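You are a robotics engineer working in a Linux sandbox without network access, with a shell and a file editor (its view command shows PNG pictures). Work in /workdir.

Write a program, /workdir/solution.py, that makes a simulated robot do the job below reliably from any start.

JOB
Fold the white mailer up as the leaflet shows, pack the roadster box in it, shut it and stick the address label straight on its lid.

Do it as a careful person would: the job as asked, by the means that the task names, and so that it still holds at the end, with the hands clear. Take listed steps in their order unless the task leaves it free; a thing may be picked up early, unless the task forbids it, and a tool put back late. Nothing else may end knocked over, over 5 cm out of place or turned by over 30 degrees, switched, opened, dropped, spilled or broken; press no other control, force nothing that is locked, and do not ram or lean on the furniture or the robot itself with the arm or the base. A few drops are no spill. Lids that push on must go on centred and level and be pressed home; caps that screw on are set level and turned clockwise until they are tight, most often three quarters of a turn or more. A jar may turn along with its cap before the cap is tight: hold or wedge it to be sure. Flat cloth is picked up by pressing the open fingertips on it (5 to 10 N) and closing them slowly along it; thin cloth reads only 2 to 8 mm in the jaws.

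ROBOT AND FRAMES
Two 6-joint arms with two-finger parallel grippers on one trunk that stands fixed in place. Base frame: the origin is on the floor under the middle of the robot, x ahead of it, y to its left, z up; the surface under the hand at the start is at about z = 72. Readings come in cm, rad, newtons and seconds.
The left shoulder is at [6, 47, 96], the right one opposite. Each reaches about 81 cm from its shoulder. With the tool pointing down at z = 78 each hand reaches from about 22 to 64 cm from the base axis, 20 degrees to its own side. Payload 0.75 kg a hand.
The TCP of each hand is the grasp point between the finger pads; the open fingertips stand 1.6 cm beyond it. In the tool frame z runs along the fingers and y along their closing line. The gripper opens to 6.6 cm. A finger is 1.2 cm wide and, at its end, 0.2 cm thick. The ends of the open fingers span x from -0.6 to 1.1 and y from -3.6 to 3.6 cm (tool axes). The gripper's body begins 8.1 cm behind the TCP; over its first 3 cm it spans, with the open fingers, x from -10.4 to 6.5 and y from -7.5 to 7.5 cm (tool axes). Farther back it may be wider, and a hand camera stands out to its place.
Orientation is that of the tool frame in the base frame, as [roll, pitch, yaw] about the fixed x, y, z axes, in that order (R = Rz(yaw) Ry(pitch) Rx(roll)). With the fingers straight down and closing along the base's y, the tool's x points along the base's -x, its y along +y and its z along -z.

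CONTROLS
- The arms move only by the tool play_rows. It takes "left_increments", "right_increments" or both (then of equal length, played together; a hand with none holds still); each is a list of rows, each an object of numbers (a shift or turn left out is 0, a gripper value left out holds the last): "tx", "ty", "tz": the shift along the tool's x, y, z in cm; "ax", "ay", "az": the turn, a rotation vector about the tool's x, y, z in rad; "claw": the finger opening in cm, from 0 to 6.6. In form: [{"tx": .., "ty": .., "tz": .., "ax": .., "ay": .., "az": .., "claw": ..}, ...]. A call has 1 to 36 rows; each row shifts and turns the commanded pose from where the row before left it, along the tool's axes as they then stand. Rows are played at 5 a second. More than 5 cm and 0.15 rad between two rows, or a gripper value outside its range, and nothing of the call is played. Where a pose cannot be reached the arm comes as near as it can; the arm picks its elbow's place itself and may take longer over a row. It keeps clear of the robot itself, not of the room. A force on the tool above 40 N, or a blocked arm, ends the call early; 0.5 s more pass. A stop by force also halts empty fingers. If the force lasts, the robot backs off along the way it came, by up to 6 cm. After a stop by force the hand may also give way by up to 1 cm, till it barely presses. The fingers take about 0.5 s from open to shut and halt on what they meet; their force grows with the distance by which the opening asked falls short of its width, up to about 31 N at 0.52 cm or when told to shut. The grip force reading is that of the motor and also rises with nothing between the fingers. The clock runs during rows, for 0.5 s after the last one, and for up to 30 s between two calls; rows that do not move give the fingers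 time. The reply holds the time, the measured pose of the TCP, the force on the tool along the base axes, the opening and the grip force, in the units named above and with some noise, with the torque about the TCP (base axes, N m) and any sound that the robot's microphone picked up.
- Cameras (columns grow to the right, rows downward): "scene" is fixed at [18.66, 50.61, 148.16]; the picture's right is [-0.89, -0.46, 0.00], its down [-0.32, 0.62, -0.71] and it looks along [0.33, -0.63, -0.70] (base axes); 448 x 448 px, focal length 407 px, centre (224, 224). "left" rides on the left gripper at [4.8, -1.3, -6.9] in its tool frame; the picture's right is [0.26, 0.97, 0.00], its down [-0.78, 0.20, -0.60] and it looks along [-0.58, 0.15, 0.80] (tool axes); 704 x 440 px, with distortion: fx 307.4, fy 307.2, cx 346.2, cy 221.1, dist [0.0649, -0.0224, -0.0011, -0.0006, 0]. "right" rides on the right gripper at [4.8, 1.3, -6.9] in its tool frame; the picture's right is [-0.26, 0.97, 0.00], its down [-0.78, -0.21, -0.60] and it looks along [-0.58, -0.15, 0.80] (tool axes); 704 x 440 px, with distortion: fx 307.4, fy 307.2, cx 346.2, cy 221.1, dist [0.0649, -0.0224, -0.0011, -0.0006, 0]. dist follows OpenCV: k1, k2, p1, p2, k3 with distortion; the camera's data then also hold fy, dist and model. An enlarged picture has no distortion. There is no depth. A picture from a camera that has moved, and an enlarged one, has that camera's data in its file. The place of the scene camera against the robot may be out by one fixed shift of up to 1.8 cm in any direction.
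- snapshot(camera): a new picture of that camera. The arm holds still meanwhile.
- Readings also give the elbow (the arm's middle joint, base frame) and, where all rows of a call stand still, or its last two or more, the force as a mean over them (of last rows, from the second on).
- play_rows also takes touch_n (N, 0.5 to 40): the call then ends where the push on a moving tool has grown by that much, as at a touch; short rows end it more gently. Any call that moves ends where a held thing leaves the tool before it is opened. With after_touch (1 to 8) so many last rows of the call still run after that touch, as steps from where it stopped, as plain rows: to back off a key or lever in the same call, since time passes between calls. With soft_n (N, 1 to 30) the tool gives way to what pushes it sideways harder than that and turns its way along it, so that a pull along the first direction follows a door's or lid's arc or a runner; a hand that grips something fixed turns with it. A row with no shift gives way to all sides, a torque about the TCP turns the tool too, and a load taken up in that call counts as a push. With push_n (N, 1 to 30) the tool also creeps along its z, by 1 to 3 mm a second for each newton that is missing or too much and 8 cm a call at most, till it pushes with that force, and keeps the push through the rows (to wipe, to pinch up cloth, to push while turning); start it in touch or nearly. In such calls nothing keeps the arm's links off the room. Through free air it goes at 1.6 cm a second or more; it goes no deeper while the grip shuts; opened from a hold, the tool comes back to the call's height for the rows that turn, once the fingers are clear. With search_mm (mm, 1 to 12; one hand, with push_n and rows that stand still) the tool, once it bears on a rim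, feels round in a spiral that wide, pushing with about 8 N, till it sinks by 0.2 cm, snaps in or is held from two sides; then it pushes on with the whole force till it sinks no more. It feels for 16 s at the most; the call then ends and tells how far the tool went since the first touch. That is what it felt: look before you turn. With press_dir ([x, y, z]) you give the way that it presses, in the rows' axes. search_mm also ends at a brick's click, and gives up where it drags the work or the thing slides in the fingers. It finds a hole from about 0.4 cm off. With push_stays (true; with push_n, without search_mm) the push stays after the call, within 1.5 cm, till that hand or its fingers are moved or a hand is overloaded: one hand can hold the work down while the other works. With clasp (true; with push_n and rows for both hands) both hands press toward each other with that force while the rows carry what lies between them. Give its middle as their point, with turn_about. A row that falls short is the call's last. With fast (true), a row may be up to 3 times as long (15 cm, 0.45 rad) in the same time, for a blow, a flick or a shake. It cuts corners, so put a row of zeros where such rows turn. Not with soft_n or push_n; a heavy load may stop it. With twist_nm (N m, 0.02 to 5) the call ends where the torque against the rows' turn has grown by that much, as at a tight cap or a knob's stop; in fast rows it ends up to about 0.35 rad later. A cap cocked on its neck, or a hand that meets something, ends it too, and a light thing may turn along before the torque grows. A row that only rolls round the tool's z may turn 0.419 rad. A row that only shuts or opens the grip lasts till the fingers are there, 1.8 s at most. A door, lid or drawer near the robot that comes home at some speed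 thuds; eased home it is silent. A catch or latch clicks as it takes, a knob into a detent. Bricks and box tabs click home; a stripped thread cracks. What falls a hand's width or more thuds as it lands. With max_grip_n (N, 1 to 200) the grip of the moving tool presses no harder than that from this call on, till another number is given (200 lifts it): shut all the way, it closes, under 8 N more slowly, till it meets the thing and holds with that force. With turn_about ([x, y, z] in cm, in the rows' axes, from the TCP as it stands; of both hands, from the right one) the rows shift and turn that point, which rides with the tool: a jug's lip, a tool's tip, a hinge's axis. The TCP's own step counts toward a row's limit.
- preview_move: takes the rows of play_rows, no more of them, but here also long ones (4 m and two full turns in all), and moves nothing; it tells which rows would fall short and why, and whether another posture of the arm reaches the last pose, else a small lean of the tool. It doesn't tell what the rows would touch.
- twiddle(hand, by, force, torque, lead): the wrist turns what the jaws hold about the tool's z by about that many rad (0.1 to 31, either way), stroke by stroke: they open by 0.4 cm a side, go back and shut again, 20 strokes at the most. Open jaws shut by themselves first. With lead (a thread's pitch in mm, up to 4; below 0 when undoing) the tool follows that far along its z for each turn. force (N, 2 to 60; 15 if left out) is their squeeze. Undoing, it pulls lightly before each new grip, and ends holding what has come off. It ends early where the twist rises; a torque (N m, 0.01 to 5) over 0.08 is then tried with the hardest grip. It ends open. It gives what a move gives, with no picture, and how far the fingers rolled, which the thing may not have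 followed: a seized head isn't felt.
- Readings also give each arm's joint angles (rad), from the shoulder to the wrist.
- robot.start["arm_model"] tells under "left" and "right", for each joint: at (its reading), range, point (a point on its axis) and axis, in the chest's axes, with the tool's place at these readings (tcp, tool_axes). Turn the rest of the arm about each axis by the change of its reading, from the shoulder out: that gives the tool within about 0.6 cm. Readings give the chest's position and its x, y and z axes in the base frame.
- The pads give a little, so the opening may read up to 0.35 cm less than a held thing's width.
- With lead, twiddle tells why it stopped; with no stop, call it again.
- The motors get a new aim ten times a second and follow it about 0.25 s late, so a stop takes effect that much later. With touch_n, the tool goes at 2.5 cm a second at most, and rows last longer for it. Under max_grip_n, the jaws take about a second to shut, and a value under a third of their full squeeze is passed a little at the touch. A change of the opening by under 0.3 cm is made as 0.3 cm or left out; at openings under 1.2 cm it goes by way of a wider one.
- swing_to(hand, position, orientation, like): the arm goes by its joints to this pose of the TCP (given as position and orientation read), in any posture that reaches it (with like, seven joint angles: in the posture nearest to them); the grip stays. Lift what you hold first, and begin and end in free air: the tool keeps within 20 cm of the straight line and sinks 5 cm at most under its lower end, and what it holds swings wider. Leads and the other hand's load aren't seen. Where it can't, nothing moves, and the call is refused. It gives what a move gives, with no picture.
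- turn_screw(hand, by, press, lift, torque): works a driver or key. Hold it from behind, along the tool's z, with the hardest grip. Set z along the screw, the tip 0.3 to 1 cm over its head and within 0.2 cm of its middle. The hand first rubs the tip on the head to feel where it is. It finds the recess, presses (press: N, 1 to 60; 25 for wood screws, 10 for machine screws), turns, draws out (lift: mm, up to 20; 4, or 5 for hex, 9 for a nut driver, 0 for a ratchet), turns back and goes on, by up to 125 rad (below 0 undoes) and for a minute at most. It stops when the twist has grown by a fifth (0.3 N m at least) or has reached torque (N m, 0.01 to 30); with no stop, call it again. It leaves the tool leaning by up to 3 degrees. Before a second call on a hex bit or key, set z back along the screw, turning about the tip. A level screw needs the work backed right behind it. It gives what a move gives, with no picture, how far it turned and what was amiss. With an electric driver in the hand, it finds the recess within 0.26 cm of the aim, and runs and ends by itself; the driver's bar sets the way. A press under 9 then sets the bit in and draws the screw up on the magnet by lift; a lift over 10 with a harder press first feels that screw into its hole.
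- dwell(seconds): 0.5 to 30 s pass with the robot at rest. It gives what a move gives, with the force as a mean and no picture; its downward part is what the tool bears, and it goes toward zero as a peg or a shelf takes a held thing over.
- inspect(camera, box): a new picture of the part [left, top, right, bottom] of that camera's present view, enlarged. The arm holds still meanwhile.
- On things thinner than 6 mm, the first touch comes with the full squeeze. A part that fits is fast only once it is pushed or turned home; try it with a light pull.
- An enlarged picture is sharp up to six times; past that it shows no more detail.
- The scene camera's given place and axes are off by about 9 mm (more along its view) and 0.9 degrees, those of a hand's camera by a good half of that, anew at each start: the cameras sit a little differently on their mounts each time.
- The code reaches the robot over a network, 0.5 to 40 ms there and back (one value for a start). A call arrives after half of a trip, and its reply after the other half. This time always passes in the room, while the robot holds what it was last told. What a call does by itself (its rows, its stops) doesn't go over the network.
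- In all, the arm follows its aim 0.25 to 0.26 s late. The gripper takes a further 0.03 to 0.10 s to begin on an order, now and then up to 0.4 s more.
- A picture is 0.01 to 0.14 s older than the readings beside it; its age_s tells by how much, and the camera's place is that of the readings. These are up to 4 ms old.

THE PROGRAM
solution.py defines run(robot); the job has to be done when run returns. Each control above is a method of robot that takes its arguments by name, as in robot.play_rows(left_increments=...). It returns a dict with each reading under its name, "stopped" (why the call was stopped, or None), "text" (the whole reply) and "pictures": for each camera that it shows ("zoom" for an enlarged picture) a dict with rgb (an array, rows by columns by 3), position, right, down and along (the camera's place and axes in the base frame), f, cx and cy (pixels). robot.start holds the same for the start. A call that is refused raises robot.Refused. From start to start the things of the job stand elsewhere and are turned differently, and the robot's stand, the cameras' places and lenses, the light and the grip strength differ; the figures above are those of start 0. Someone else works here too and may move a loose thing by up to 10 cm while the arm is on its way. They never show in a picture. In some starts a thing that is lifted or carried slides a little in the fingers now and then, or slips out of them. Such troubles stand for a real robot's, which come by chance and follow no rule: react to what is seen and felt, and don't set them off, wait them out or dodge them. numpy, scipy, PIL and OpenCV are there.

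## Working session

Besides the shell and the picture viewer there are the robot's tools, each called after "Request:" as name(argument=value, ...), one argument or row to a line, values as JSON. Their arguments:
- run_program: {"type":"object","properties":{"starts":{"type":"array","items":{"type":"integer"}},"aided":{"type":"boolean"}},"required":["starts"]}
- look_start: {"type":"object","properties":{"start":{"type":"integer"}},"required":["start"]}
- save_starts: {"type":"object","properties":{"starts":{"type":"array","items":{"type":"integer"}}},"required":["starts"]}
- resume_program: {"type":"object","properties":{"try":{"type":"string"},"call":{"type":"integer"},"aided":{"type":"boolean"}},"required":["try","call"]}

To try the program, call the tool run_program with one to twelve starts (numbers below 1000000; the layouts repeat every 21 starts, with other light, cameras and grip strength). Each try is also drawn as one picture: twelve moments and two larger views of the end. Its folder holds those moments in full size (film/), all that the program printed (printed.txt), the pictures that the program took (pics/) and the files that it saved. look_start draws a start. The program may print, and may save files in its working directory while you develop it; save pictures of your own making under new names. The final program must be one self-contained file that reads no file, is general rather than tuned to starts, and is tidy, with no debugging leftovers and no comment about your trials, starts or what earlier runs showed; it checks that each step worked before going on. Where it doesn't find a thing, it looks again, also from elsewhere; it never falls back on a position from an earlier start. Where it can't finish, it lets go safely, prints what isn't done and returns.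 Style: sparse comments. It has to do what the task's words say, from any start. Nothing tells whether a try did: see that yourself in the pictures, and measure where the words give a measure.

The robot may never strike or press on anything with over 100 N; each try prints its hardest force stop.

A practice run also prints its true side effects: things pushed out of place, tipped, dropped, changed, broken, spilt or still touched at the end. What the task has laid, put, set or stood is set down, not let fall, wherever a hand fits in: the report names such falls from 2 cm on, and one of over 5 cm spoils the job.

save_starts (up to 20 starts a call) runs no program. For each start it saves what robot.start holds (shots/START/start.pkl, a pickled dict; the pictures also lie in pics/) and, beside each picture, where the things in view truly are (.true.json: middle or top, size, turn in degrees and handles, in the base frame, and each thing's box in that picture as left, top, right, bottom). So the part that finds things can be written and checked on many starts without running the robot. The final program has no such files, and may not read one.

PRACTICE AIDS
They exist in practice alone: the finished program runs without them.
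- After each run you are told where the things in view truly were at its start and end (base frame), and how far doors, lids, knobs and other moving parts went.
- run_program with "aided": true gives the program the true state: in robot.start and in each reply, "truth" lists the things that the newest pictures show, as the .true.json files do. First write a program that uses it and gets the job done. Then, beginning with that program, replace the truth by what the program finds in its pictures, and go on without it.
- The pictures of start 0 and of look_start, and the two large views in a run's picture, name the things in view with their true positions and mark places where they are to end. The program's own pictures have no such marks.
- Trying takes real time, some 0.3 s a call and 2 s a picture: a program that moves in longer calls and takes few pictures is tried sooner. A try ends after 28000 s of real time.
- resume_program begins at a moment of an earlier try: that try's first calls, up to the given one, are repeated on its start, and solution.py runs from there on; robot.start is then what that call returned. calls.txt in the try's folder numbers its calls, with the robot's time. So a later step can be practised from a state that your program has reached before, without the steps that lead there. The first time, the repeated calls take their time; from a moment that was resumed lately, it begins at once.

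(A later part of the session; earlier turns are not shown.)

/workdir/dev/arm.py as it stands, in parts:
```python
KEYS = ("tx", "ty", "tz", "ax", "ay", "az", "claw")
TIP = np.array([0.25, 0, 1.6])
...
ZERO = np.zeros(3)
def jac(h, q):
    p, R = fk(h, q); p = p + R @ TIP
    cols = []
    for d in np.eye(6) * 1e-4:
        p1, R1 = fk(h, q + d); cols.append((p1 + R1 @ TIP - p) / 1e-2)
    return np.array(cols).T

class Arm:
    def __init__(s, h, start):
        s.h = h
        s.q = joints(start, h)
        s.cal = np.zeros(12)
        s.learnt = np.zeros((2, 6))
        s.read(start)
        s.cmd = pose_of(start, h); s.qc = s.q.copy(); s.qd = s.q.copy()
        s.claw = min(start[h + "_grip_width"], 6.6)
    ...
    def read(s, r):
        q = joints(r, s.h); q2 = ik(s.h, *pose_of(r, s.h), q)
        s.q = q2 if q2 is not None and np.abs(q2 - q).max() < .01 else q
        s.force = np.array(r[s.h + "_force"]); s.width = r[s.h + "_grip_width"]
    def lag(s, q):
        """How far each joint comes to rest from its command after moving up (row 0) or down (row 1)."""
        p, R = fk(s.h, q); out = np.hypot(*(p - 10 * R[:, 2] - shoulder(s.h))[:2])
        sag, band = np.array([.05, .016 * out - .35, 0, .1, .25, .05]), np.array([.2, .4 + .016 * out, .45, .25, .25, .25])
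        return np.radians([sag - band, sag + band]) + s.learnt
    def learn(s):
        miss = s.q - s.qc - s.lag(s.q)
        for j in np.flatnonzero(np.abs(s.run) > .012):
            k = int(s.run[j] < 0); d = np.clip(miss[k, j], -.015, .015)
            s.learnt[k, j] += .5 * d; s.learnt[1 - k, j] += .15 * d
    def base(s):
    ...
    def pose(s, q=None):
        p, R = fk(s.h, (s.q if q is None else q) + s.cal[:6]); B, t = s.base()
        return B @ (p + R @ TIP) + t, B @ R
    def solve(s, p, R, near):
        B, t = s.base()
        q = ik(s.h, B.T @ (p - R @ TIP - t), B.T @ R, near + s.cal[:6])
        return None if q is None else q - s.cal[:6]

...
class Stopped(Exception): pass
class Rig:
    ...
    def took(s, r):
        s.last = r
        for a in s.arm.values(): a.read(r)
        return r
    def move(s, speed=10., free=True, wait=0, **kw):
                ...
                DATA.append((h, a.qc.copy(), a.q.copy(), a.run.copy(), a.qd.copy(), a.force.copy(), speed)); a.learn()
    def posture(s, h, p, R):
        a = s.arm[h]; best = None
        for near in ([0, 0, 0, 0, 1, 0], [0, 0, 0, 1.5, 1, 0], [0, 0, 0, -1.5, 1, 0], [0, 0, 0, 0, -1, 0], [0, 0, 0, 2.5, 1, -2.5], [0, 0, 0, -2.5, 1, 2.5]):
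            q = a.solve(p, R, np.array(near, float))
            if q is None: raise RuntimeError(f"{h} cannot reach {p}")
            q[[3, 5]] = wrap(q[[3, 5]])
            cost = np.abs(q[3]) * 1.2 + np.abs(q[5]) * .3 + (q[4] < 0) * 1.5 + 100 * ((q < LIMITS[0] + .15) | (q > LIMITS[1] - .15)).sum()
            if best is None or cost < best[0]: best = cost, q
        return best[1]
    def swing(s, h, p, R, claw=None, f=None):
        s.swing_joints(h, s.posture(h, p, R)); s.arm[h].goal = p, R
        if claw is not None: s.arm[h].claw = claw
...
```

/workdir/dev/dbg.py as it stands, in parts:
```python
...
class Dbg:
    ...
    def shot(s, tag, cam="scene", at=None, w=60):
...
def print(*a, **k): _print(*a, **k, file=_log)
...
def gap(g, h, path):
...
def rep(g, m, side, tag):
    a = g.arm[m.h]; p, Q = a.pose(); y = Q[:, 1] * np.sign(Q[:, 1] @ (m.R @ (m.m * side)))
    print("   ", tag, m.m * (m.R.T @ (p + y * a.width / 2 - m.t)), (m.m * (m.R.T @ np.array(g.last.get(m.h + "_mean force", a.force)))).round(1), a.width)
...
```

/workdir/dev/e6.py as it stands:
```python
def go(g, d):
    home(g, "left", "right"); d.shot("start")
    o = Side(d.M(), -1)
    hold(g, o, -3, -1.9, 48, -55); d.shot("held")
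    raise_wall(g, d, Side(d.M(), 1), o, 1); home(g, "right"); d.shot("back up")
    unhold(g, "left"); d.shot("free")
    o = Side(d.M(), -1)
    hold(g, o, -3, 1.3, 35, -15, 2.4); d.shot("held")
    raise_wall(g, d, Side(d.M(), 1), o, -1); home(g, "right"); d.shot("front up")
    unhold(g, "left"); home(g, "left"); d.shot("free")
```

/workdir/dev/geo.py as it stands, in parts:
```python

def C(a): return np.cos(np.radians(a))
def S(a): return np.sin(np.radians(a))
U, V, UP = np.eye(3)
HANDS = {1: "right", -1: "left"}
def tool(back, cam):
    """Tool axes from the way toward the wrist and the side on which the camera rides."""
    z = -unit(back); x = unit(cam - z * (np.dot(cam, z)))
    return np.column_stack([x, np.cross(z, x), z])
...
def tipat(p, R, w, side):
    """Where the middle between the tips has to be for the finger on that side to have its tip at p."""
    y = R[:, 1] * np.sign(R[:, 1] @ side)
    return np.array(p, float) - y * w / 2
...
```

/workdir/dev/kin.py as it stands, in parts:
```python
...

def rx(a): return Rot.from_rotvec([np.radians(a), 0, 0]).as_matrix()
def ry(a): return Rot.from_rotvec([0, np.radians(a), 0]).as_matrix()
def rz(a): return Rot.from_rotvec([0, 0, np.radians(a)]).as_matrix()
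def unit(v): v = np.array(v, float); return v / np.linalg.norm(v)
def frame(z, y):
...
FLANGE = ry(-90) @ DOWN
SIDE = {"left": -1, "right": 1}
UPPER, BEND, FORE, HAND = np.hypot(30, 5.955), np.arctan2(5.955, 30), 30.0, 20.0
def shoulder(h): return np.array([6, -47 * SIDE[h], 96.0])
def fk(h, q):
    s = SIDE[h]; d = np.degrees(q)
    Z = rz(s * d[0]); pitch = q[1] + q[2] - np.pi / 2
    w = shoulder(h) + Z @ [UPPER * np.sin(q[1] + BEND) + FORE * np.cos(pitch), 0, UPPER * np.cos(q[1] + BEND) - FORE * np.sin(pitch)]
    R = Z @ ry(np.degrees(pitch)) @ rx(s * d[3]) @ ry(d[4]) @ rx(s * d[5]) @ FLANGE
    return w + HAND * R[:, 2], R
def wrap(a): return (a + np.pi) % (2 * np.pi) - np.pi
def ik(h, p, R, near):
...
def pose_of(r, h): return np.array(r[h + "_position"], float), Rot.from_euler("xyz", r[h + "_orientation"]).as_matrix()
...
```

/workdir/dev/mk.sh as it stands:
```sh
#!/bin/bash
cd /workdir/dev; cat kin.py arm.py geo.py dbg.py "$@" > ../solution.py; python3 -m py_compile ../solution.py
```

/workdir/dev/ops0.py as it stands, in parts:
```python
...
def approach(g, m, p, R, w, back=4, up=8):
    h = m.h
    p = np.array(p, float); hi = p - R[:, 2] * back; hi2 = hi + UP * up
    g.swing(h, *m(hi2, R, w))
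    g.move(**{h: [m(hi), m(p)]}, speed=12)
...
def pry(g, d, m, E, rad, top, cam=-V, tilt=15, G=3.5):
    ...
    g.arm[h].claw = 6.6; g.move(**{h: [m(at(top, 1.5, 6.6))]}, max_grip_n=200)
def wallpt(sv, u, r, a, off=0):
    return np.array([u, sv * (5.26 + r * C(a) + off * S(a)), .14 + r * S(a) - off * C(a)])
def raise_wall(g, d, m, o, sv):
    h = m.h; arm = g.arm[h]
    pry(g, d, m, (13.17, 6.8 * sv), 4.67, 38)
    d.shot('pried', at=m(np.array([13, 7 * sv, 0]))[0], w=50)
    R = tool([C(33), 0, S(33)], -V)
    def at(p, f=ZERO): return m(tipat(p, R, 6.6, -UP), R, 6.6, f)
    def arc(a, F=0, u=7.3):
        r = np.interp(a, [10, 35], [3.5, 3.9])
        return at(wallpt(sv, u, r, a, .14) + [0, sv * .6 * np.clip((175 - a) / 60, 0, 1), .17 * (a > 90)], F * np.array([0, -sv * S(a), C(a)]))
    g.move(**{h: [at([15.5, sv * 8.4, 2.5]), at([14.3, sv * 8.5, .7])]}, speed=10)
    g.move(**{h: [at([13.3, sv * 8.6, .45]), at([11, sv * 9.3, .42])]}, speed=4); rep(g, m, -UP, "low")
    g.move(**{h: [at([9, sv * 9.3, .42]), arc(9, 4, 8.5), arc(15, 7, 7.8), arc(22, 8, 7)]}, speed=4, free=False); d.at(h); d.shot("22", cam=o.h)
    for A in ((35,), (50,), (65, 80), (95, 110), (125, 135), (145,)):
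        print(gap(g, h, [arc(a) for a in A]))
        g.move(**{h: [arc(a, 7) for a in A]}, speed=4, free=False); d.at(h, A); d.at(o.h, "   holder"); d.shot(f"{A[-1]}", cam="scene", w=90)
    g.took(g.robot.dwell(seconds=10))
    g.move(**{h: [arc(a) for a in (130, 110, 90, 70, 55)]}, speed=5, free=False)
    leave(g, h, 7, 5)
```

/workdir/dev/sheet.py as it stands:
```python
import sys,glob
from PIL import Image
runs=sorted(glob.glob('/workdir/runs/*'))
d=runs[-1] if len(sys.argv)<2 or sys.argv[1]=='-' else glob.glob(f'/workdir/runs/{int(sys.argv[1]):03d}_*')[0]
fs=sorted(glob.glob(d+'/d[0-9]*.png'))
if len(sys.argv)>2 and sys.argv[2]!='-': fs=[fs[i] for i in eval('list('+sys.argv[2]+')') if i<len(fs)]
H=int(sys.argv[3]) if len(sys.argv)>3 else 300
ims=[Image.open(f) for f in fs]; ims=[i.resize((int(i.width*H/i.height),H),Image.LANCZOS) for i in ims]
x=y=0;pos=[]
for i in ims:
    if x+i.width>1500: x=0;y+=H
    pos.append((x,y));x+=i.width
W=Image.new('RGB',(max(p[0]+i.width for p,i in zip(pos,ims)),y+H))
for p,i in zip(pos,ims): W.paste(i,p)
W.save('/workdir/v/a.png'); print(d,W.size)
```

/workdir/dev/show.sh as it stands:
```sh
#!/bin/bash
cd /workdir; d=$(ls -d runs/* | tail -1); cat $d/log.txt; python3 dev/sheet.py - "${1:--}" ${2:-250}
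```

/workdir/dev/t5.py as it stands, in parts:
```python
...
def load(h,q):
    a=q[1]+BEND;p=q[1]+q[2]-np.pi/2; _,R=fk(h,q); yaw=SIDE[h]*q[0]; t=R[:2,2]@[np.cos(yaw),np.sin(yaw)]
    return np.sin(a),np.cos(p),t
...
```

Request:
run_program(
  starts=[8,5,12],
  aided=true,
)

```text
start 8: the program ran to its end; ended at 119 s after 74 calls; force stops 0; side effects: none; picture: runs/033_start8/film.png
truly, at the start (base frame, cm): white mailer middle [37.9, -1.5, 72.1], turned -85.0 degrees; roadster box middle [53.6, 31.9, 73.7], turned 41.0 degrees; white mailer inside top [38.3, -1.5, 72.3], turned -85.0 degrees; address label middle [52.9, -34.6, 79.5], turned -79.0 degrees; white mailer left outer wall middle [36.9, 9.7, 72.1], turned to -0.0 degrees (shut 90.0, open 0.0); white mailer left wall top middle [36.6, 12.4, 72.1], turned to 0.0 degrees (shut 90.0, open 0.0); white mailer left front ear middle [29.4, 8.5, 72.1], turned to -0.0 degrees (shut 90.0, open 0.0); white mailer left inner wall middle [36.4, 15.1, 72.1], turned to 0.0 degrees (shut 90.0, open 0.0); white mailer left back ear middle [44.4, 9.9, 72.1], turned to 0.0 degrees (shut 90.0, open 0.0); white mailer right front ear middle [31.3, -12.9, 72.1], turned to -0.0 degrees (shut 90.0, open 0.0); white mailer front wall middle [30.3, -2.2, 72.1], turned to 0.0 degrees (shut 90.0, open 0.0); white mailer right outer wall middle [38.9, -12.7, 72.1], turned to -0.0 degrees (shut 90.0, open 0.0); white mailer right wall top middle [39.1, -15.4, 72.1], turned to 0.0 degrees (shut 90.0, open 0.0); white mailer right inner wall middle [39.4, -18.1, 72.1], turned to 0.0 degrees (shut 90.0, open 0.0); white mailer back wall middle [45.5, -0.8, 72.1], turned to -0.0 degrees (shut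 90.0, open 0.0); white mailer left lid wing middle [52.2, 9.2, 72.1], turned to 0.0 degrees (shut 90.0, open 0.0)
truly, at the end (base frame, cm): white mailer middle [37.9, -1.5, 72.1], turned -85.0 degrees; roadster box middle [53.6, 31.9, 73.7], turned 41.0 degrees; white mailer inside top [38.3, -1.5, 72.3], turned -85.0 degrees; address label middle [52.9, -34.6, 79.5], turned -79.0 degrees; white mailer right wall top middle [39.1, -15.4, 72.1], turned to 0.0 degrees (shut 90.0, open 0.0); white mailer right inner wall middle [39.4, -18.1, 72.1], turned to 0.0 degrees (shut 90.0, open 0.0); white mailer right front ear middle [31.3, -12.9, 72.1], turned to -0.0 degrees (shut 90.0, open 0.0); white mailer right outer wall middle [38.9, -12.7, 72.1], turned to -0.0 degrees (shut 90.0, open 0.0); white mailer right back ear middle [46.3, -11.5, 72.1], turned to 0.0 degrees (shut 90.0, open 0.0); white mailer left inner wall middle [36.4, 15.1, 72.1], turned to 0.0 degrees (shut 90.0, open 0.0); white mailer left wall top middle [36.6, 12.4, 72.1], turned to 0.0 degrees (shut 90.0, open 0.0); white mailer front wall middle [30.3, -2.2, 72.1], turned to 0.0 degrees (shut 90.0, open 0.0); white mailer left back ear middle [44.4, 9.9, 72.1], turned to 0.0 degrees (shut 90.0, open 0.0); white mailer left outer wall middle [36.9, 9.7, 72.1], turned to -0.0 degrees (shut 90.0, open 0.0); white mailer left lid wing middle [52.2, 9.2, 72.1], turned to 0.0 degrees (shut 90.0, open 0.0); white mailer back wall middle [45.5, -0.8, 72.1], turned to -0.0 degrees (shut 90.0, open 0.0)
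truly, parts that move: white mailer left outer wall turns from 90 (shut) to 0 (open) degrees: -0 at the start, -0 to -0 on the way, -0 at the end; white mailer left wall top turns from 90 (shut) to 0 (open) degrees: 0 at the start, 0 to 0 on the way, 0 at the end; white mailer left front ear turns from 90 (shut) to 0 (open) degrees: -0 at the start, -0 to -0 on the way, -0 at the end; white mailer left inner wall turns from 90 (shut) to 0 (open) degrees: 0 at the start, 0 to 0 on the way, 0 at the end; white mailer left back ear turns from 90 (shut) to 0 (open) degrees: 0 at the start, 0 to 0 on the way, 0 at the end; white mailer right front ear turns from 90 (shut) to 0 (open) degrees: -0 at the start, -0 to -0 on the way, -0 at the end; white mailer front wall turns from 90 (shut) to 0 (open) degrees: 0 at the start, 0 to 0 on the way, 0 at the end; white mailer right outer wall turns from 90 (shut) to 0 (open) degrees: -0 at the start, -0 to -0 on the way, -0 at the end

start 5: the program ran to its end; ended at 113 s after 74 calls; force stops 0; side effects: none; picture: runs/033_start5/film.png
truly, at the start (base frame, cm): white mailer middle [32.4, -2.4, 72.1], turned -83.0 degrees; roadster box middle [56.9, 15.1, 73.7], turned -73.0 degrees; white mailer inside top [32.8, -2.4, 72.3], turned -83.0 degrees; address label middle [48.8, -32.7, 79.5], turned -107.0 degrees; label feeder middle [52.9, -33.9, 75.7], turned -107.0 degrees; white mailer right inner wall middle [34.3, -19.0, 72.1], turned to 0.0 degrees (shut 90.0, open 0.0); white mailer right wall top middle [34.0, -16.3, 72.1], turned to 0.0 degrees (shut 90.0, open 0.0); white mailer right back ear middle [41.1, -12.2, 72.1], turned to 0.0 degrees (shut 90.0, open 0.0); white mailer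 left outer wall middle [31.1, 8.7, 72.1], turned to -0.0 degrees (shut 90.0, open 0.0); white mailer left back ear middle [38.6, 9.1, 72.1], turned to 0.0 degrees (shut 90.0, open 0.0); white mailer left wall top middle [30.8, 11.5, 72.1], turned to 0.0 degrees (shut 90.0, open 0.0); white mailer right outer wall middle [33.7, -13.6, 72.1], turned to -0.0 degrees (shut 90.0, open 0.0); white mailer left inner wall middle [30.5, 14.1, 72.1], turned to 0.0 degrees (shut 90.0, open 0.0); white mailer right lid wing middle [48.7, -10.0, 72.1], turned to 0.0 degrees (shut 90.0, open 0.0); white mailer left front ear middle [23.7, 7.4, 72.1], turned to -0.0 degrees (shut 90.0, open 0.0); white mailer back wall middle [40.0, -1.5, 72.1], turned to -0.0 degrees (shut 90.0, open 0.0)
truly, at the end (base frame, cm): white mailer middle [32.4, -2.4, 72.1], turned -83.0 degrees; roadster box middle [56.9, 15.1, 73.7], turned -73.0 degrees; address label middle [48.8, -32.7, 79.5], turned -107.0 degrees; white mailer right outer wall middle [33.7, -13.6, 72.1], turned to -0.0 degrees (shut 90.0, open 0.0); white mailer right wall top middle [34.0, -16.3, 72.1], turned to 0.0 degrees (shut 90.0, open 0.0); white mailer right inner wall middle [34.3, -19.0, 72.1], turned to 0.0 degrees (shut 90.0, open 0.0); white mailer right front ear middle [26.2, -14.0, 72.1], turned to -0.0 degrees (shut 90.0, open 0.0); white mailer left inner wall middle [30.5, 14.1, 72.1], turned to 0.0 degrees (shut 90.0, open 0.0); white mailer right back ear middle [41.1, -12.2, 72.1], turned to 0.0 degrees (shut 90.0, open 0.0); white mailer left wall top middle [30.8, 11.5, 72.1], turned to 0.0 degrees (shut 90.0, open 0.0); white mailer left outer wall middle [31.1, 8.7, 72.1], turned to -0.0 degrees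 (shut 90.0, open 0.0); white mailer front wall middle [24.8, -3.3, 72.1], turned to 0.0 degrees (shut 90.0, open 0.0); white mailer left front ear middle [23.7, 7.4, 72.1], turned to -0.0 degrees (shut 90.0, open 0.0); white mailer left back ear middle [38.6, 9.1, 72.1], turned to 0.0 degrees (shut 90.0, open 0.0); white mailer back wall middle [40.0, -1.5, 72.1], turned to -0.0 degrees (shut 90.0, open 0.0); white mailer right lid wing middle [48.7, -10.0, 72.1], turned to 0.0 degrees (shut 90.0, open 0.0)
truly, parts that move: white mailer right inner wall turns from 90 (shut) to 0 (open) degrees: 0 at the start, 0 to 0 on the way, 0 at the end; white mailer right wall top turns from 90 (shut) to 0 (open) degrees: 0 at the start, 0 to 0 on the way, 0 at the end; white mailer right back ear turns from 90 (shut) to 0 (open) degrees: 0 at the start, 0 to 0 on the way, 0 at the end; white mailer left outer wall turns from 90 (shut) to 0 (open) degrees: -0 at the start, -0 to -0 on the way, -0 at the end; white mailer left back ear turns from 90 (shut) to 0 (open) degrees: 0 at the start, 0 to 0 on the way, 0 at the end; white mailer left wall top turns from 90 (shut) to 0 (open) degrees: 0 at the start, 0 to 0 on the way, 0 at the end; white mailer right outer wall turns from 90 (shut) to 0 (open) degrees: -0 at the start, -0 to -0 on the way, -0 at the end; white mailer left inner wall turns from 90 (shut) to 0 (open) degrees: 0 at the start, 0 to 0 on the way, 0 at the end

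start 12: the program ran to its end; ended at 114 s after 74 calls; force stops 0; side effects: none; picture: runs/033_start12/film.png
truly, at the start (base frame, cm): white mailer middle [32.0, -13.7, 72.1], turned -61.0 degrees; roadster box middle [47.3, 10.9, 73.7], turned -115.0 degrees; white mailer inside top [32.3, -13.5, 72.3], turned -61.0 degrees; address label middle [43.4, -47.8, 79.5], turned -92.0 degrees; label feeder middle [47.7, -47.9, 75.7], turned -92.0 degrees; white mailer left back ear middle [33.2, -0.7, 72.1], turned to 0.0 degrees (shut 90.0, open 0.0); white mailer left wall top middle [25.1, -1.6, 72.1], turned to 0.0 degrees (shut 90.0, open 0.0); white mailer left outer wall middle [26.4, -3.9, 72.1], turned to -0.0 degrees (shut 90.0, open 0.0); white mailer left inner wall middle [23.8, 0.8, 72.1], turned to 0.0 degrees (shut 90.0, open 0.0); white mailer left lid wing middle [40.6, 2.0, 72.1], turned to 0.0 degrees (shut 90.0, open 0.0); white mailer left front ear middle [20.1, -8.1, 72.1], turned to -0.0 degrees (shut 90.0, open 0.0); white mailer back wall middle [38.6, -10.0, 72.1], turned to -0.0 degrees (shut 90.0, open 0.0); white mailer right inner wall middle [40.1, -28.3, 72.1], turned to 0.0 degrees (shut 90.0, open 0.0); white mailer right wall top middle [38.8, -25.9, 72.1], turned to 0.0 degrees (shut 90.0, open 0.0); white mailer lid middle [45.2, -6.3, 72.1], turned to -0.0 degrees (shut 90.0, open 0.0); white mailer front wall middle [25.3, -17.5, 72.1], turned to 0.0 degrees (shut 90.0, open 0.0)
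truly, at the end (base frame, cm): white mailer middle [32.0, -13.7, 72.1], turned -61.0 degrees; roadster box middle [47.3, 10.9, 73.7], turned -115.0 degrees; white mailer inside top [32.3, -13.5, 72.3], turned -61.0 degrees; address label middle [43.4, -47.8, 79.5], turned -92.0 degrees; white mailer right outer wall middle [37.5, -23.5, 72.1], turned to -0.0 degrees (shut 90.0, open 0.0); white mailer front wall middle [25.3, -17.5, 72.1], turned to 0.0 degrees (shut 90.0, open 0.0); white mailer back wall middle [38.6, -10.0, 72.1], turned to -0.0 degrees (shut 90.0, open 0.0); white mailer right front ear middle [30.7, -26.8, 72.1], turned to -0.0 degrees (shut 90.0, open 0.0); white mailer right back ear middle [43.8, -19.4, 72.1], turned to 0.0 degrees (shut 90.0, open 0.0); white mailer right wall top middle [38.8, -25.9, 72.1], turned to 0.0 degrees (shut 90.0, open 0.0); white mailer right inner wall middle [40.1, -28.3, 72.1], turned to 0.0 degrees (shut 90.0, open 0.0); white mailer left outer wall middle [26.4, -3.9, 72.1], turned to -0.0 degrees (shut 90.0, open 0.0); white mailer lid middle [45.2, -6.3, 72.1], turned to -0.0 degrees (shut 90.0, open 0.0); white mailer left front ear middle [20.1, -8.1, 72.1], turned to -0.0 degrees (shut 90.0, open 0.0); white mailer left back ear middle [33.2, -0.7, 72.1], turned to 0.0 degrees (shut 90.0, open 0.0); white mailer right lid wing middle [49.9, -14.4, 72.1], turned to 0.0 degrees (shut 90.0, open 0.0)
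truly, parts that move: white mailer left back ear turns from 90 (shut) to 0 (open) degrees: 0 at the start, 0 to 0 on the way, 0 at the end; white mailer left wall top turns from 90 (shut) to 0 (open) degrees: 0 at the start, 0 to 0 on the way, 0 at the end; white mailer left outer wall turns from 90 (shut) to 0 (open) degrees: -0 at the start, -0 to -0 on the way, -0 at the end; white mailer left inner wall turns from 90 (shut) to 0 (open) degrees: 0 at the start, 0 to 0 on the way, 0 at the end; white mailer left lid wing turns from 90 (shut) to 0 (open) degrees: 0 at the start, 0 to 0 on the way, 0 at the end; white mailer left front ear turns from 90 (shut) to 0 (open) degrees: -0 at the start, -0 to -0 on the way, -0 at the end; white mailer back wall turns from 90 (shut) to 0 (open) degrees: -0 at the start, -0 to -0 on the way, -0 at the end; white mailer right inner wall turns from 90 (shut) to 0 (open) degrees: 0 at the start, 0 to 0 on the way, 0 at the end
```

```bash
cd /workdir; cat runs/033*/log.txt; cat > dev/t8.py <<'EOF'
exec(open('/workdir/dev/kin.py').read())
import glob,sys
def weight(h,q):
    def height(q):
        p,R=fk(h,q); w=p-HAND*R[:,2]; e=96+UPPER*np.cos(q[1]+BEND)
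        return (.75*e+.4*w[2]+.9*(p-R[:,2]*13-R[:,0]*1.0)[2])*.0981
    return np.array([(height(q+d)-height(q))/1e-4 for d in np.eye(6)*1e-4])
for f in sorted(glob.glob('runs/033_*/data.pkl')):
  D=pickle.load(open(f,'rb'))
  for h in SIDE:
    X=[x for x in D if x[0]==h]
    miss=np.array([fk(h,x[2])[0]-fk(h,x[4])[0] for x in X]); sw=np.array([x[6]<0 for x in X]); print(f,h,'miss rms',np.sqrt((miss[~sw]**2).mean(0)), 'swing',np.sqrt((miss[sw]**2).mean(0)))
    E=np.degrees([x[2]-x[1] for x in X]); Rn=np.degrees([x[3] for x in X]); G=np.array([weight(h,x[2]) for x in X])
    out=''
    for j in range(6):
        k=(np.abs(Rn[:,j])>.7)&~sw
        s=np.sign(Rn[k,j]); A=np.c_[np.ones(k.sum()),G[k,j],-s,-s*np.abs(G[k,j])]
        c=np.linalg.solve(A.T@A+np.diag([.01,.1,.01,.1]),A.T@E[k,j]); out+=f' | {c} %.2f'%(E[k,j]-A@c).std()
        if j==1: 
            k=sw&(np.abs(Rn[:,j])>2); s=np.sign(Rn[k,j]); A=np.c_[np.ones(k.sum()),G[k,j],-s,-s*np.abs(G[k,j])]; sres=(E[k,j]-A@c)*s
    print(out); print('   swing res*sign',sres)
EOF
python3 dev/t8.py
```

```text
runs/033_start12/data.pkl left miss rms [0.11 0.12 0.22] swing [0.09 0.11 0.27]
 | [-0.02  0.    0.17 -0.  ] 0.14 | [ 0.43 -0.12  0.38  0.12] 0.13 | [-0.24 -0.19 -0.27  0.26] 0.20 | [-0.01 -0.55  0.2  -0.33] 0.21 | [-0.06 -0.37  0.31 -0.3 ] 0.21 | [-0.01 -0.46  0.21 -0.03] 0.32
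   swing res*sign [-0.13  0.02 -0.09 -0.1   0.1  -0.04  0.1  -0.   -0.12  0.21 -0.01  0.02]
runs/033_start12/data.pkl right miss rms [0.13 0.12 0.24] swing [0.1  0.15 0.3 ]
 | [0.01 0.   0.2  0.  ] 0.14 | [ 0.08 -0.17  0.45  0.1 ] 0.16 | [ 0.15 -0.05  0.58 -0.01] 0.18 | [ 0.   -0.57  0.12 -0.31] 0.28 | [-0.01 -0.53  0.29 -0.34] 0.21 | [ 0.05  0.14  0.07 -0.17] 0.36
   swing res*sign [-0.07 -0.01  0.05 -0.11 -0.03 -0.    0.03 -0.13  0.04  0.13]
runs/033_start5/data.pkl left miss rms [0.09 0.1  0.31] swing [0.09 0.1  0.32]
 | [-0.    0.    0.18  0.  ] 0.09 | [ 0.03 -0.18  0.56  0.09] 0.11 | [-0.01 -0.11  0.46  0.02] 0.16 | [-0.16 -0.12  0.1   0.08] 0.21 | [-0.   -0.36  0.35  0.12] 0.18 | [ 0.07 -0.25  0.18  0.14] 0.23
   swing res*sign [-0.03 -0.   -0.02 -0.06 -0.09  0.12  0.05 -0.14 -0.09 -0.11  0.07 -0.08 -0.04]
runs/033_start5/data.pkl right miss rms [0.1  0.08 0.25] swing [0.11 0.08 0.33]
 | [-0.01  0.    0.16 -0.  ] 0.07 | [ 0.08 -0.18  0.58  0.09] 0.09 | [ 0.26 -0.02  0.27  0.07] 0.16 | [-0.12 -0.32  0.06  0.03] 0.20 | [-0.02 -0.26  0.24  0.34] 0.21 | [ 0.01 -0.05  0.11  0.4 ] 0.23
   swing res*sign [-0.15  0.08 -0.08  0.05 -0.01 -0.11 -0.12 -0.24 -0.    0.16  0.06 -0.  ]
runs/033_start8/data.pkl left miss rms [0.1  0.08 0.26] swing [0.1  0.11 0.32]
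 | [-0.   -0.    0.18 -0.  ] 0.08 | [-0.09 -0.2   0.5   0.1 ] 0.11 | [ 0.22 -0.04  0.36  0.04] 0.15 | [-0.05 -0.32  0.06  0.28] 0.17 | [-0.03 -0.26  0.27 -0.01] 0.17 | [-0.03 -0.58  0.17 -0.33] 0.26
   swing res*sign [-0.08 -0.11 -0.02 -0.09 -0.16 -0.06 -0.2  -0.05 -0.08  0.03 -0.13  0.04  0.04]
runs/033_start8/data.pkl right miss rms [0.09 0.09 0.28] swing [0.13 0.14 0.38]
 | [-0.    0.    0.18 -0.  ] 0.07 | [ 0.04 -0.19  0.5   0.1 ] 0.08 | [-0.01 -0.12  0.36  0.04] 0.13 | [-0.04 -0.24  0.03  0.27] 0.20 | [-0.01 -0.51  0.19  0.25] 0.18 | [ 0.02 -0.29  0.11  0.08] 0.23
   swing res*sign [ 0.01  0.08  0.1   0.03  0.07 -0.03  0.01  0.1   0.21  0.04 -0.02  0.13]
```

```bash
cd /workdir; python3 - <<'EOF'
s=open('dev/kin.py').read()
a=s.index("def rx(a)"); b=s.index("def unit")
s=s[:a]+'''def C(a): return np.cos(np.radians(a))
def S(a): return np.sin(np.radians(a))
def rx(a): return np.array([[1, 0, 0], [0, C(a), -S(a)], [0, S(a), C(a)]])
def ry(a): return np.array([[C(a), 0, S(a)], [0, 1, 0], [-S(a), 0, C(a)]])
def rz(a): return np.array([[C(a), -S(a), 0], [S(a), C(a), 0], [0, 0, 1]])
'''+s[b:]
a=s.index("def fk(h, q)"); b=s.index("def wrap")
s=s[:a]+'''def links(h, q):
    """A point on each joint's axis, the axes, and the tool's axes."""
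    s = SIDE[h]; d = np.degrees(q)
    Z = rz(s * d[0]); A = Z @ ry(d[1] + d[2] - 90); B = A @ rx(s * d[3]); D = B @ ry(d[4])
    o = shoulder(h); e = o + UPPER * Z @ [np.sin(q[1] + BEND), 0, np.cos(q[1] + BEND)]; w = e + FORE * A[:, 0]
    return np.array([o, o, e, w, w, w]), np.array([s * Z[:, 2], Z[:, 1], Z[:, 1], s * A[:, 0], B[:, 1], s * D[:, 0]]), D @ rx(s * d[5]) @ FLANGE
def fk(h, q):
    at, _, R = links(h, q)
    return at[5] + HAND * R[:, 2], R
'''+s[b:]
open('dev/kin.py','w').write(s)
s=open('dev/geo.py').read()
s=s.replace("def C(a): return np.cos(np.radians(a))\ndef S(a): return np.sin(np.radians(a))\n","")
open('dev/geo.py','w').write(s)
s=open('dev/arm.py').read()
a=s.index("def jac"); b=s.index("class Arm")
s=s[:a]+'''def jac(h, q):
    at, axes, R = links(h, q)
    return np.cross(axes, at[5] + R @ (TIP + [0, 0, HAND]) - at).T / 100

'''+s[b:]
a=s.index("        p, R = fk(s.h, q); out"); b=s.index("    def learn")
s=s[:a]+'''        at, axes, R = links(s.h, q)
        lever = lambda p, n: -np.cross(axes, p - at)[:, 2] * (np.arange(6) < n)
        load = .0981 * (.75 * lever(at[2], 2) + .4 * lever(at[3], 3) + .9 * lever(at[5] + R @ [-1, 0, 7], 6))
        sag = load * [0, .185, .11, .35, .38, .3]; band = np.abs(load) * [0, .1, .045, 0, 0, 0] + [.18, .5, .35, .1, .28, .15]
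        return np.radians([sag - band, sag + band]) + s.learnt
'''+s[b:]
s=s.replace("s.learnt[k, j] += .5 * d; s.learnt[1 - k, j] += .15 * d","s.learnt[k, j] += .3 * d")
s=s.replace("    def posture(s","""    def touch(s, h, way, most, force=3., speed=1.5):
        \"\"\"Moves straight on till the tool meets something, and tells whether it did.\"\"\"
        a = s.arm[h]; p, R = a.cmd; n = int(np.ceil(most * 5 / speed)); was = pose_of(s.last, h)[0]
        r = s.took(s.robot.play_rows(**{h + "_increments": [dict(zip(KEYS, map(float, R.T @ way * most / n)))] * n}, touch_n=force))
        if r["stopped"] and "as was asked" not in r["stopped"]: raise Stopped(r["stopped"])
        a.cmd = p + way * ((pose_of(r, h)[0] - was) @ way - .3 if r["stopped"] else most), R
        a.qc = ik(h, *a.cmd, a.qc); a.qd = a.q.copy(); a.goal = a.pose()
        return bool(r["stopped"])
    def posture(s""")
open('dev/arm.py','w').write(s)
s=open('dev/ops0.py').read()
a=s.index("def pry"); b=s.index("def wallpt")
s=s[:a]+'''def pry(g, d, m, E, rad, top, cam=-V, tilt=8, G=4, w=4.5):
    h = m.h; E = np.array([*E, 0.]); n = U; arm = g.arm[h]
    R = tool(C(tilt) * UP + S(tilt) * n, cam)
    approach(g, m, tipat(E + n * .5 + UP * .9, R, w, n), R, w, 0); print(gap(g, h, [arm.goal]))
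    if not g.touch(h, -UP, 2): print("no table")
    rep(g, m, n, f"land"); p = arm.goal[0]; out = m(n)[0] - m(ZERO)[0]
    arm.claw = 0; F = -.7 * G * out
    g.move(**{h: [(p - UP * .15, None, 0, F)]}, speed=3, free=False, wait=3, max_grip_n=G); rep(g, m, n, f"push")
    g.move(**{h: [(p + out * rad * (C(a) - 1) + UP * rad * S(a), None, 0, F + UP) for a in np.linspace(0, top, 4)[1:]]}, speed=5, free=False); rep(g, m, n, f"lift")
    d.shot('pried', at=m(E)[0], w=50)
    arm.claw = 6.6; g.move(**{h: [(arm.goal[0] + out + UP,)]}, max_grip_n=200, free=False)
'''+s[b:]
s=s.replace("    d.shot('pried', at=m(np.array([13, 7 * sv, 0]))[0], w=50)\n","")
s=s.replace("    g.move(**{h: [at([15.5, sv * 8.4, 2.5]), at([14.3, sv * 8.5, .7])]}, speed=10)","    g.swing(h, *at([16, sv * 8.4, 4])[:3]); g.move(**{h: [at([14.3, sv * 8.5, .8])]}, speed=8); d.at(h); d.shot('ready', cam=h)")
open('dev/ops0.py','w').write(s)
EOF
cat > dev/t8.py <<'EOF'
exec(open('/workdir/dev/kin.py').read()); exec(open('/workdir/dev/arm.py').read())
import glob
st=pickle.load(open('shots/8/start.pkl','rb'))
for f in sorted(glob.glob('runs/033_*/data.pkl')):
  D=pickle.load(open(f,'rb'))
  for h in SIDE:
    a=Arm(h,st); M=[]
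    for x in [x for x in D if x[0]==h]:
        _,a.qc,a.q,a.run=x[:4]; lag=a.lag(a.q); pred=a.qc+np.where(a.run>0,lag[0],lag[1]); pred=np.where(np.abs(a.run)>.008,pred,a.q)
        M.append(fk(h,a.q)[0]-fk(h,pred)[0]); a.learn()
    M=np.array(M); print(f,h,M.mean(0),M.std(0),np.abs(M).max(0))
EOF
python3 dev/t8.py; dev/mk.sh ops0.py e6.py
```

```text
runs/033_start12/data.pkl left [ 0.01  0.   -0.  ] [0.08 0.1  0.11] [0.31 0.29 0.36]
runs/033_start12/data.pkl right [-0.   -0.01 -0.01] [0.09 0.09 0.1 ] [0.28 0.21 0.31]
runs/033_start5/data.pkl left [ 0. -0.  0.] [0.07 0.07 0.07] [0.21 0.15 0.18]
runs/033_start5/data.pkl right [-0.  0. -0.] [0.06 0.05 0.06] [0.17 0.14 0.2 ]
runs/033_start8/data.pkl left [-0. -0. -0.] [0.07 0.06 0.07] [0.18 0.16 0.22]
runs/033_start8/data.pkl right [-0.   -0.01 -0.01] [0.07 0.05 0.07] [0.21 0.14 0.21]
```

Request:
run_program(
  starts=[8],
  aided=true,
)

```text
start 8: the program ran to its end; ended at 53 s after 41 calls; force stops 0; side effects: none; picture: runs/034_start8/film.png
truly, at the start (base frame, cm): white mailer middle [37.9, -1.5, 72.1], turned -85.0 degrees; roadster box middle [53.6, 31.9, 73.7], turned 41.0 degrees; white mailer inside top [38.3, -1.5, 72.3], turned -85.0 degrees; address label middle [52.9, -34.6, 79.5], turned -79.0 degrees; white mailer left outer wall middle [36.9, 9.7, 72.1], turned to -0.0 degrees (shut 90.0, open 0.0); white mailer left wall top middle [36.6, 12.4, 72.1], turned to 0.0 degrees (shut 90.0, open 0.0); white mailer left front ear middle [29.4, 8.5, 72.1], turned to -0.0 degrees (shut 90.0, open 0.0); white mailer left inner wall middle [36.4, 15.1, 72.1], turned to 0.0 degrees (shut 90.0, open 0.0); white mailer left back ear middle [44.4, 9.9, 72.1], turned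 to 0.0 degrees (shut 90.0, open 0.0); white mailer right front ear middle [31.3, -12.9, 72.1], turned to -0.0 degrees (shut 90.0, open 0.0); white mailer front wall middle [30.3, -2.2, 72.1], turned to 0.0 degrees (shut 90.0, open 0.0); white mailer right outer wall middle [38.9, -12.7, 72.1], turned to -0.0 degrees (shut 90.0, open 0.0); white mailer right wall top middle [39.1, -15.4, 72.1], turned to 0.0 degrees (shut 90.0, open 0.0); white mailer right inner wall middle [39.4, -18.1, 72.1], turned to 0.0 degrees (shut 90.0, open 0.0); white mailer back wall middle [45.5, -0.8, 72.1], turned to -0.0 degrees (shut 90.0, open 0.0); white mailer left lid wing middle [52.2, 9.2, 72.1], turned to 0.0 degrees (shut 90.0, open 0.0)
truly, at the end (base frame, cm): white mailer middle [36.7, 1.3, 72.1], turned -72.0 degrees; roadster box middle [53.6, 31.9, 73.7], turned 41.0 degrees; white mailer inside top [37.1, 1.4, 72.3], turned -72.0 degrees; address label middle [52.9, -34.6, 79.5], turned -79.0 degrees; white mailer right outer wall middle [40.2, -9.4, 72.2], turned to 0.0 degrees (shut 90.0, open 0.0); white mailer right front ear middle [32.9, -11.3, 72.2], turned to 0.0 degrees (shut 90.0, open 0.0); white mailer front wall middle [29.5, -1.0, 72.2], turned to 0.1 degrees (shut 90.0, open 0.0); white mailer right wall top middle [41.0, -12.0, 72.2], turned to -0.0 degrees (shut 90.0, open 0.0); white mailer right inner wall middle [41.8, -14.6, 72.2], turned to -0.0 degrees (shut 90.0, open 0.0); white mailer right back ear middle [47.2, -6.7, 72.2], turned to 1.0 degrees (shut 90.0, open 0.0); white mailer back wall middle [44.0, 3.6, 72.1], turned to -0.0 degrees (shut 90.0, open 0.0); white mailer left front ear middle [26.3, 9.2, 72.2], turned to 0.0 degrees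 (shut 90.0, open 0.0); white mailer left outer wall middle [33.3, 12.0, 72.2], turned to 0.0 degrees (shut 90.0, open 0.0); white mailer right lid wing middle [54.2, -3.0, 72.2], turned to 0.0 degrees (shut 90.0, open 0.0); white mailer lid middle [51.2, 5.9, 72.1], turned to 0.0 degrees (shut 90.0, open 0.0); white mailer left back ear middle [40.6, 13.8, 72.2], turned to 0.0 degrees (shut 90.0, open 0.0)
truly, parts that move: white mailer left outer wall turns from 90 (shut) to 0 (open) degrees: -0 at the start, -0 to -0 on the way, 0 at the end; white mailer left wall top turns from 90 (shut) to 0 (open) degrees: 0 at the start, 0 to 0 on the way, -0 at the end; white mailer left front ear turns from 90 (shut) to 0 (open) degrees: -0 at the start, -0 to -0 on the way, 0 at the end; white mailer left inner wall turns from 90 (shut) to 0 (open) degrees: 0 at the start, 0 to 0 on the way, 0 at the end; white mailer left back ear turns from 90 (shut) to 0 (open) degrees: 0 at the start, 0 to 0 on the way, 0 at the end; white mailer right front ear turns from 90 (shut) to 0 (open) degrees: -0 at the start, -0 to -0 on the way, 0 at the end; white mailer front wall turns from 90 (shut) to 0 (open) degrees: 0 at the start, 0 to 0.1 on the way, 0.1 at the end; white mailer right outer wall turns from 90 (shut) to 0 (open) degrees: -0 at the start, -0 to -0 on the way, 0 at the end
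```

```bash
cd /workdir; dev/show.sh - 210
```

```text
[0] start:  M=[37.9, -1.5, 72.1] -85.0 t0
[1] held:  M=[37.9, -1.5, 72.1] -85.0 t0
gap 6.7 body z 8.2 q4..6 [0.1 0.9 0.5] [0.1 0.9 0.5]
    land [13.69  6.67  0.23] [ 1.  -0.5  1.2] 4.48
    push [11.89  6.89  0.63] [-0.4  1.7  0.2] 2.24
    lift [9.88 6.64 4.01] [-0.  -0.3 -3.9] 0.0
[2] pried: RBE=1 M=[37.5, -0.6, 72.1] -82.0 t0
     r tip [13.89  8.06  3.55] err [ 0.02 -0.04 -0.02] F [ 0.8 -5.4  2.7] w 6.61
[3] ready: RBE=1 M=[37.5, -0.6, 72.1] -82.0 t0
    low [11.13  9.35  0.39] [ 2.5 -5.6  3.1] 6.61
     r tip [5.97 9.38 5.27] err [-0.67  0.06  1.11] F [ 1.3 -0.3 -3. ] w 6.61
[4] 22: RBE=1 M=[36.7, 1.3, 72.2] -72.0 t0
gap 9.6 body z 3.3 q4..6 [ 1.4  0.9 -0.6] [ 1.4  0.9 -0.6]
    (35,) r tip [9.85 7.81 5.7 ] err [-0.6  -0.13  0.67] F [-2.5  6.6 -4.9] w 6.61
       holder l tip [ 5.54 -2.43  0.74] err [ 0.01 -0.18  0.01] F [-0.3 -0.1  0.1] w 6.61
[5] 35: RBE=1 M=[36.7, 1.3, 72.1] -72.0 t0
gap 8.8 body z 4.0 q4..6 [ 1.4  0.9 -0.6] [ 1.4  0.9 -0.6]
    (50,) r tip [9.52 6.75 6.21] err [-0.78 -0.54  0.4 ] F [-0.7  7.1 -4.3] w 6.61
       holder l tip [ 5.54 -2.43  0.74] err [ 0.01 -0.18  0.01] F [ 0.1  0.1 -0.3] w 6.61
[6] 50: RBE=1 M=[36.7, 1.3, 72.1] -72.0 t0
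gap 7.3 body z 4.6 q4..6 [ 1.4  0.9 -0.6] [ 1.4  0.9 -0.6]
    (65, 80) r tip [9.12 4.53 6.54] err [-0.77 -1.01 -0.19] F [-1.4  6.4 -3.5] w 6.61
       holder l tip [ 5.54 -2.43  0.74] err [ 0.01 -0.18  0.01] F [-0.  -0.4  0.8] w 6.61
[7] 80: RBE=1 M=[36.7, 1.3, 72.1] -72.0 t0
gap 6.3 body z 5.0 q4..6 [ 1.4  0.9 -0.7] [ 1.5  0.9 -0.6]
    (95, 110) r tip [8.83 2.29 5.99] err [-0.61 -1.29 -0.8 ] F [-2.1  5.6 -4.1] w 6.61
       holder l tip [ 5.55 -2.42  0.74] err [ 0.02 -0.17  0.01] F [ 0.3  0.  -0.1] w 6.61
[8] 110: RBE=1 M=[36.7, 1.3, 72.1] -72.0 t0
gap 5.1 body z 4.2 q4..6 [ 1.5  0.8 -0.8] [ 1.5  0.8 -0.7]
    (125, 135) r tip [8.83 0.77 5.05] err [-0.24 -1.19 -0.89] F [-1.4  4.5 -4.9] w 6.61
       holder l tip [ 5.55 -2.42  0.74] err [ 0.02 -0.17  0.01] F [-0.2 -0.   0. ] w 6.61
[9] 135: RBE=1 M=[36.7, 1.3, 72.1] -72.0 t0
gap 4.7 body z 3.7 q4..6 [ 1.5  0.8 -0.8] [ 1.5  0.8 -0.8]
    (145,) r tip [8.85 0.36 4.66] err [-0.1  -1.06 -0.77] F [-0.8  3.1  0.5] w 6.61
       holder l tip [ 5.55 -2.42  0.74] err [ 0.02 -0.17  0.01] F [-0.5  0.4 -0.1] w 6.61
[10] 145: RBE=1 M=[36.7, 1.3, 72.1] -72.0 t0
[11] back up: RBE=1 M=[36.7, 1.3, 72.1] -72.0 t0
STOPPED the left hand did not get there chest axes: [[1.0, 0.0, 0.0], [0.0, 1.0, 0.0], [0.0, 0.0, 1.0]]
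     l tip [ 6.87 -2.64 16.11] err [ 1.32 -0.21  4.38] F [ 1.2  0.8 -2. ] w 6.61
     r tip [ 26.65 -12.62  21.01] err [-0.07 -0.05  0.01] F [-0.5  5.1 -1.7] w 6.61
[12] stop: RBE=1 M=[36.7, 1.3, 72.1] -72.0 t0
[13] stop: RBE=1 M=[36.7, 1.3, 72.1] -72.0 t0
[14] stop: RBE=1 M=[36.7, 1.3, 72.1] -72.0 t0
/workdir/runs/034_start8 (1470, 630)
```

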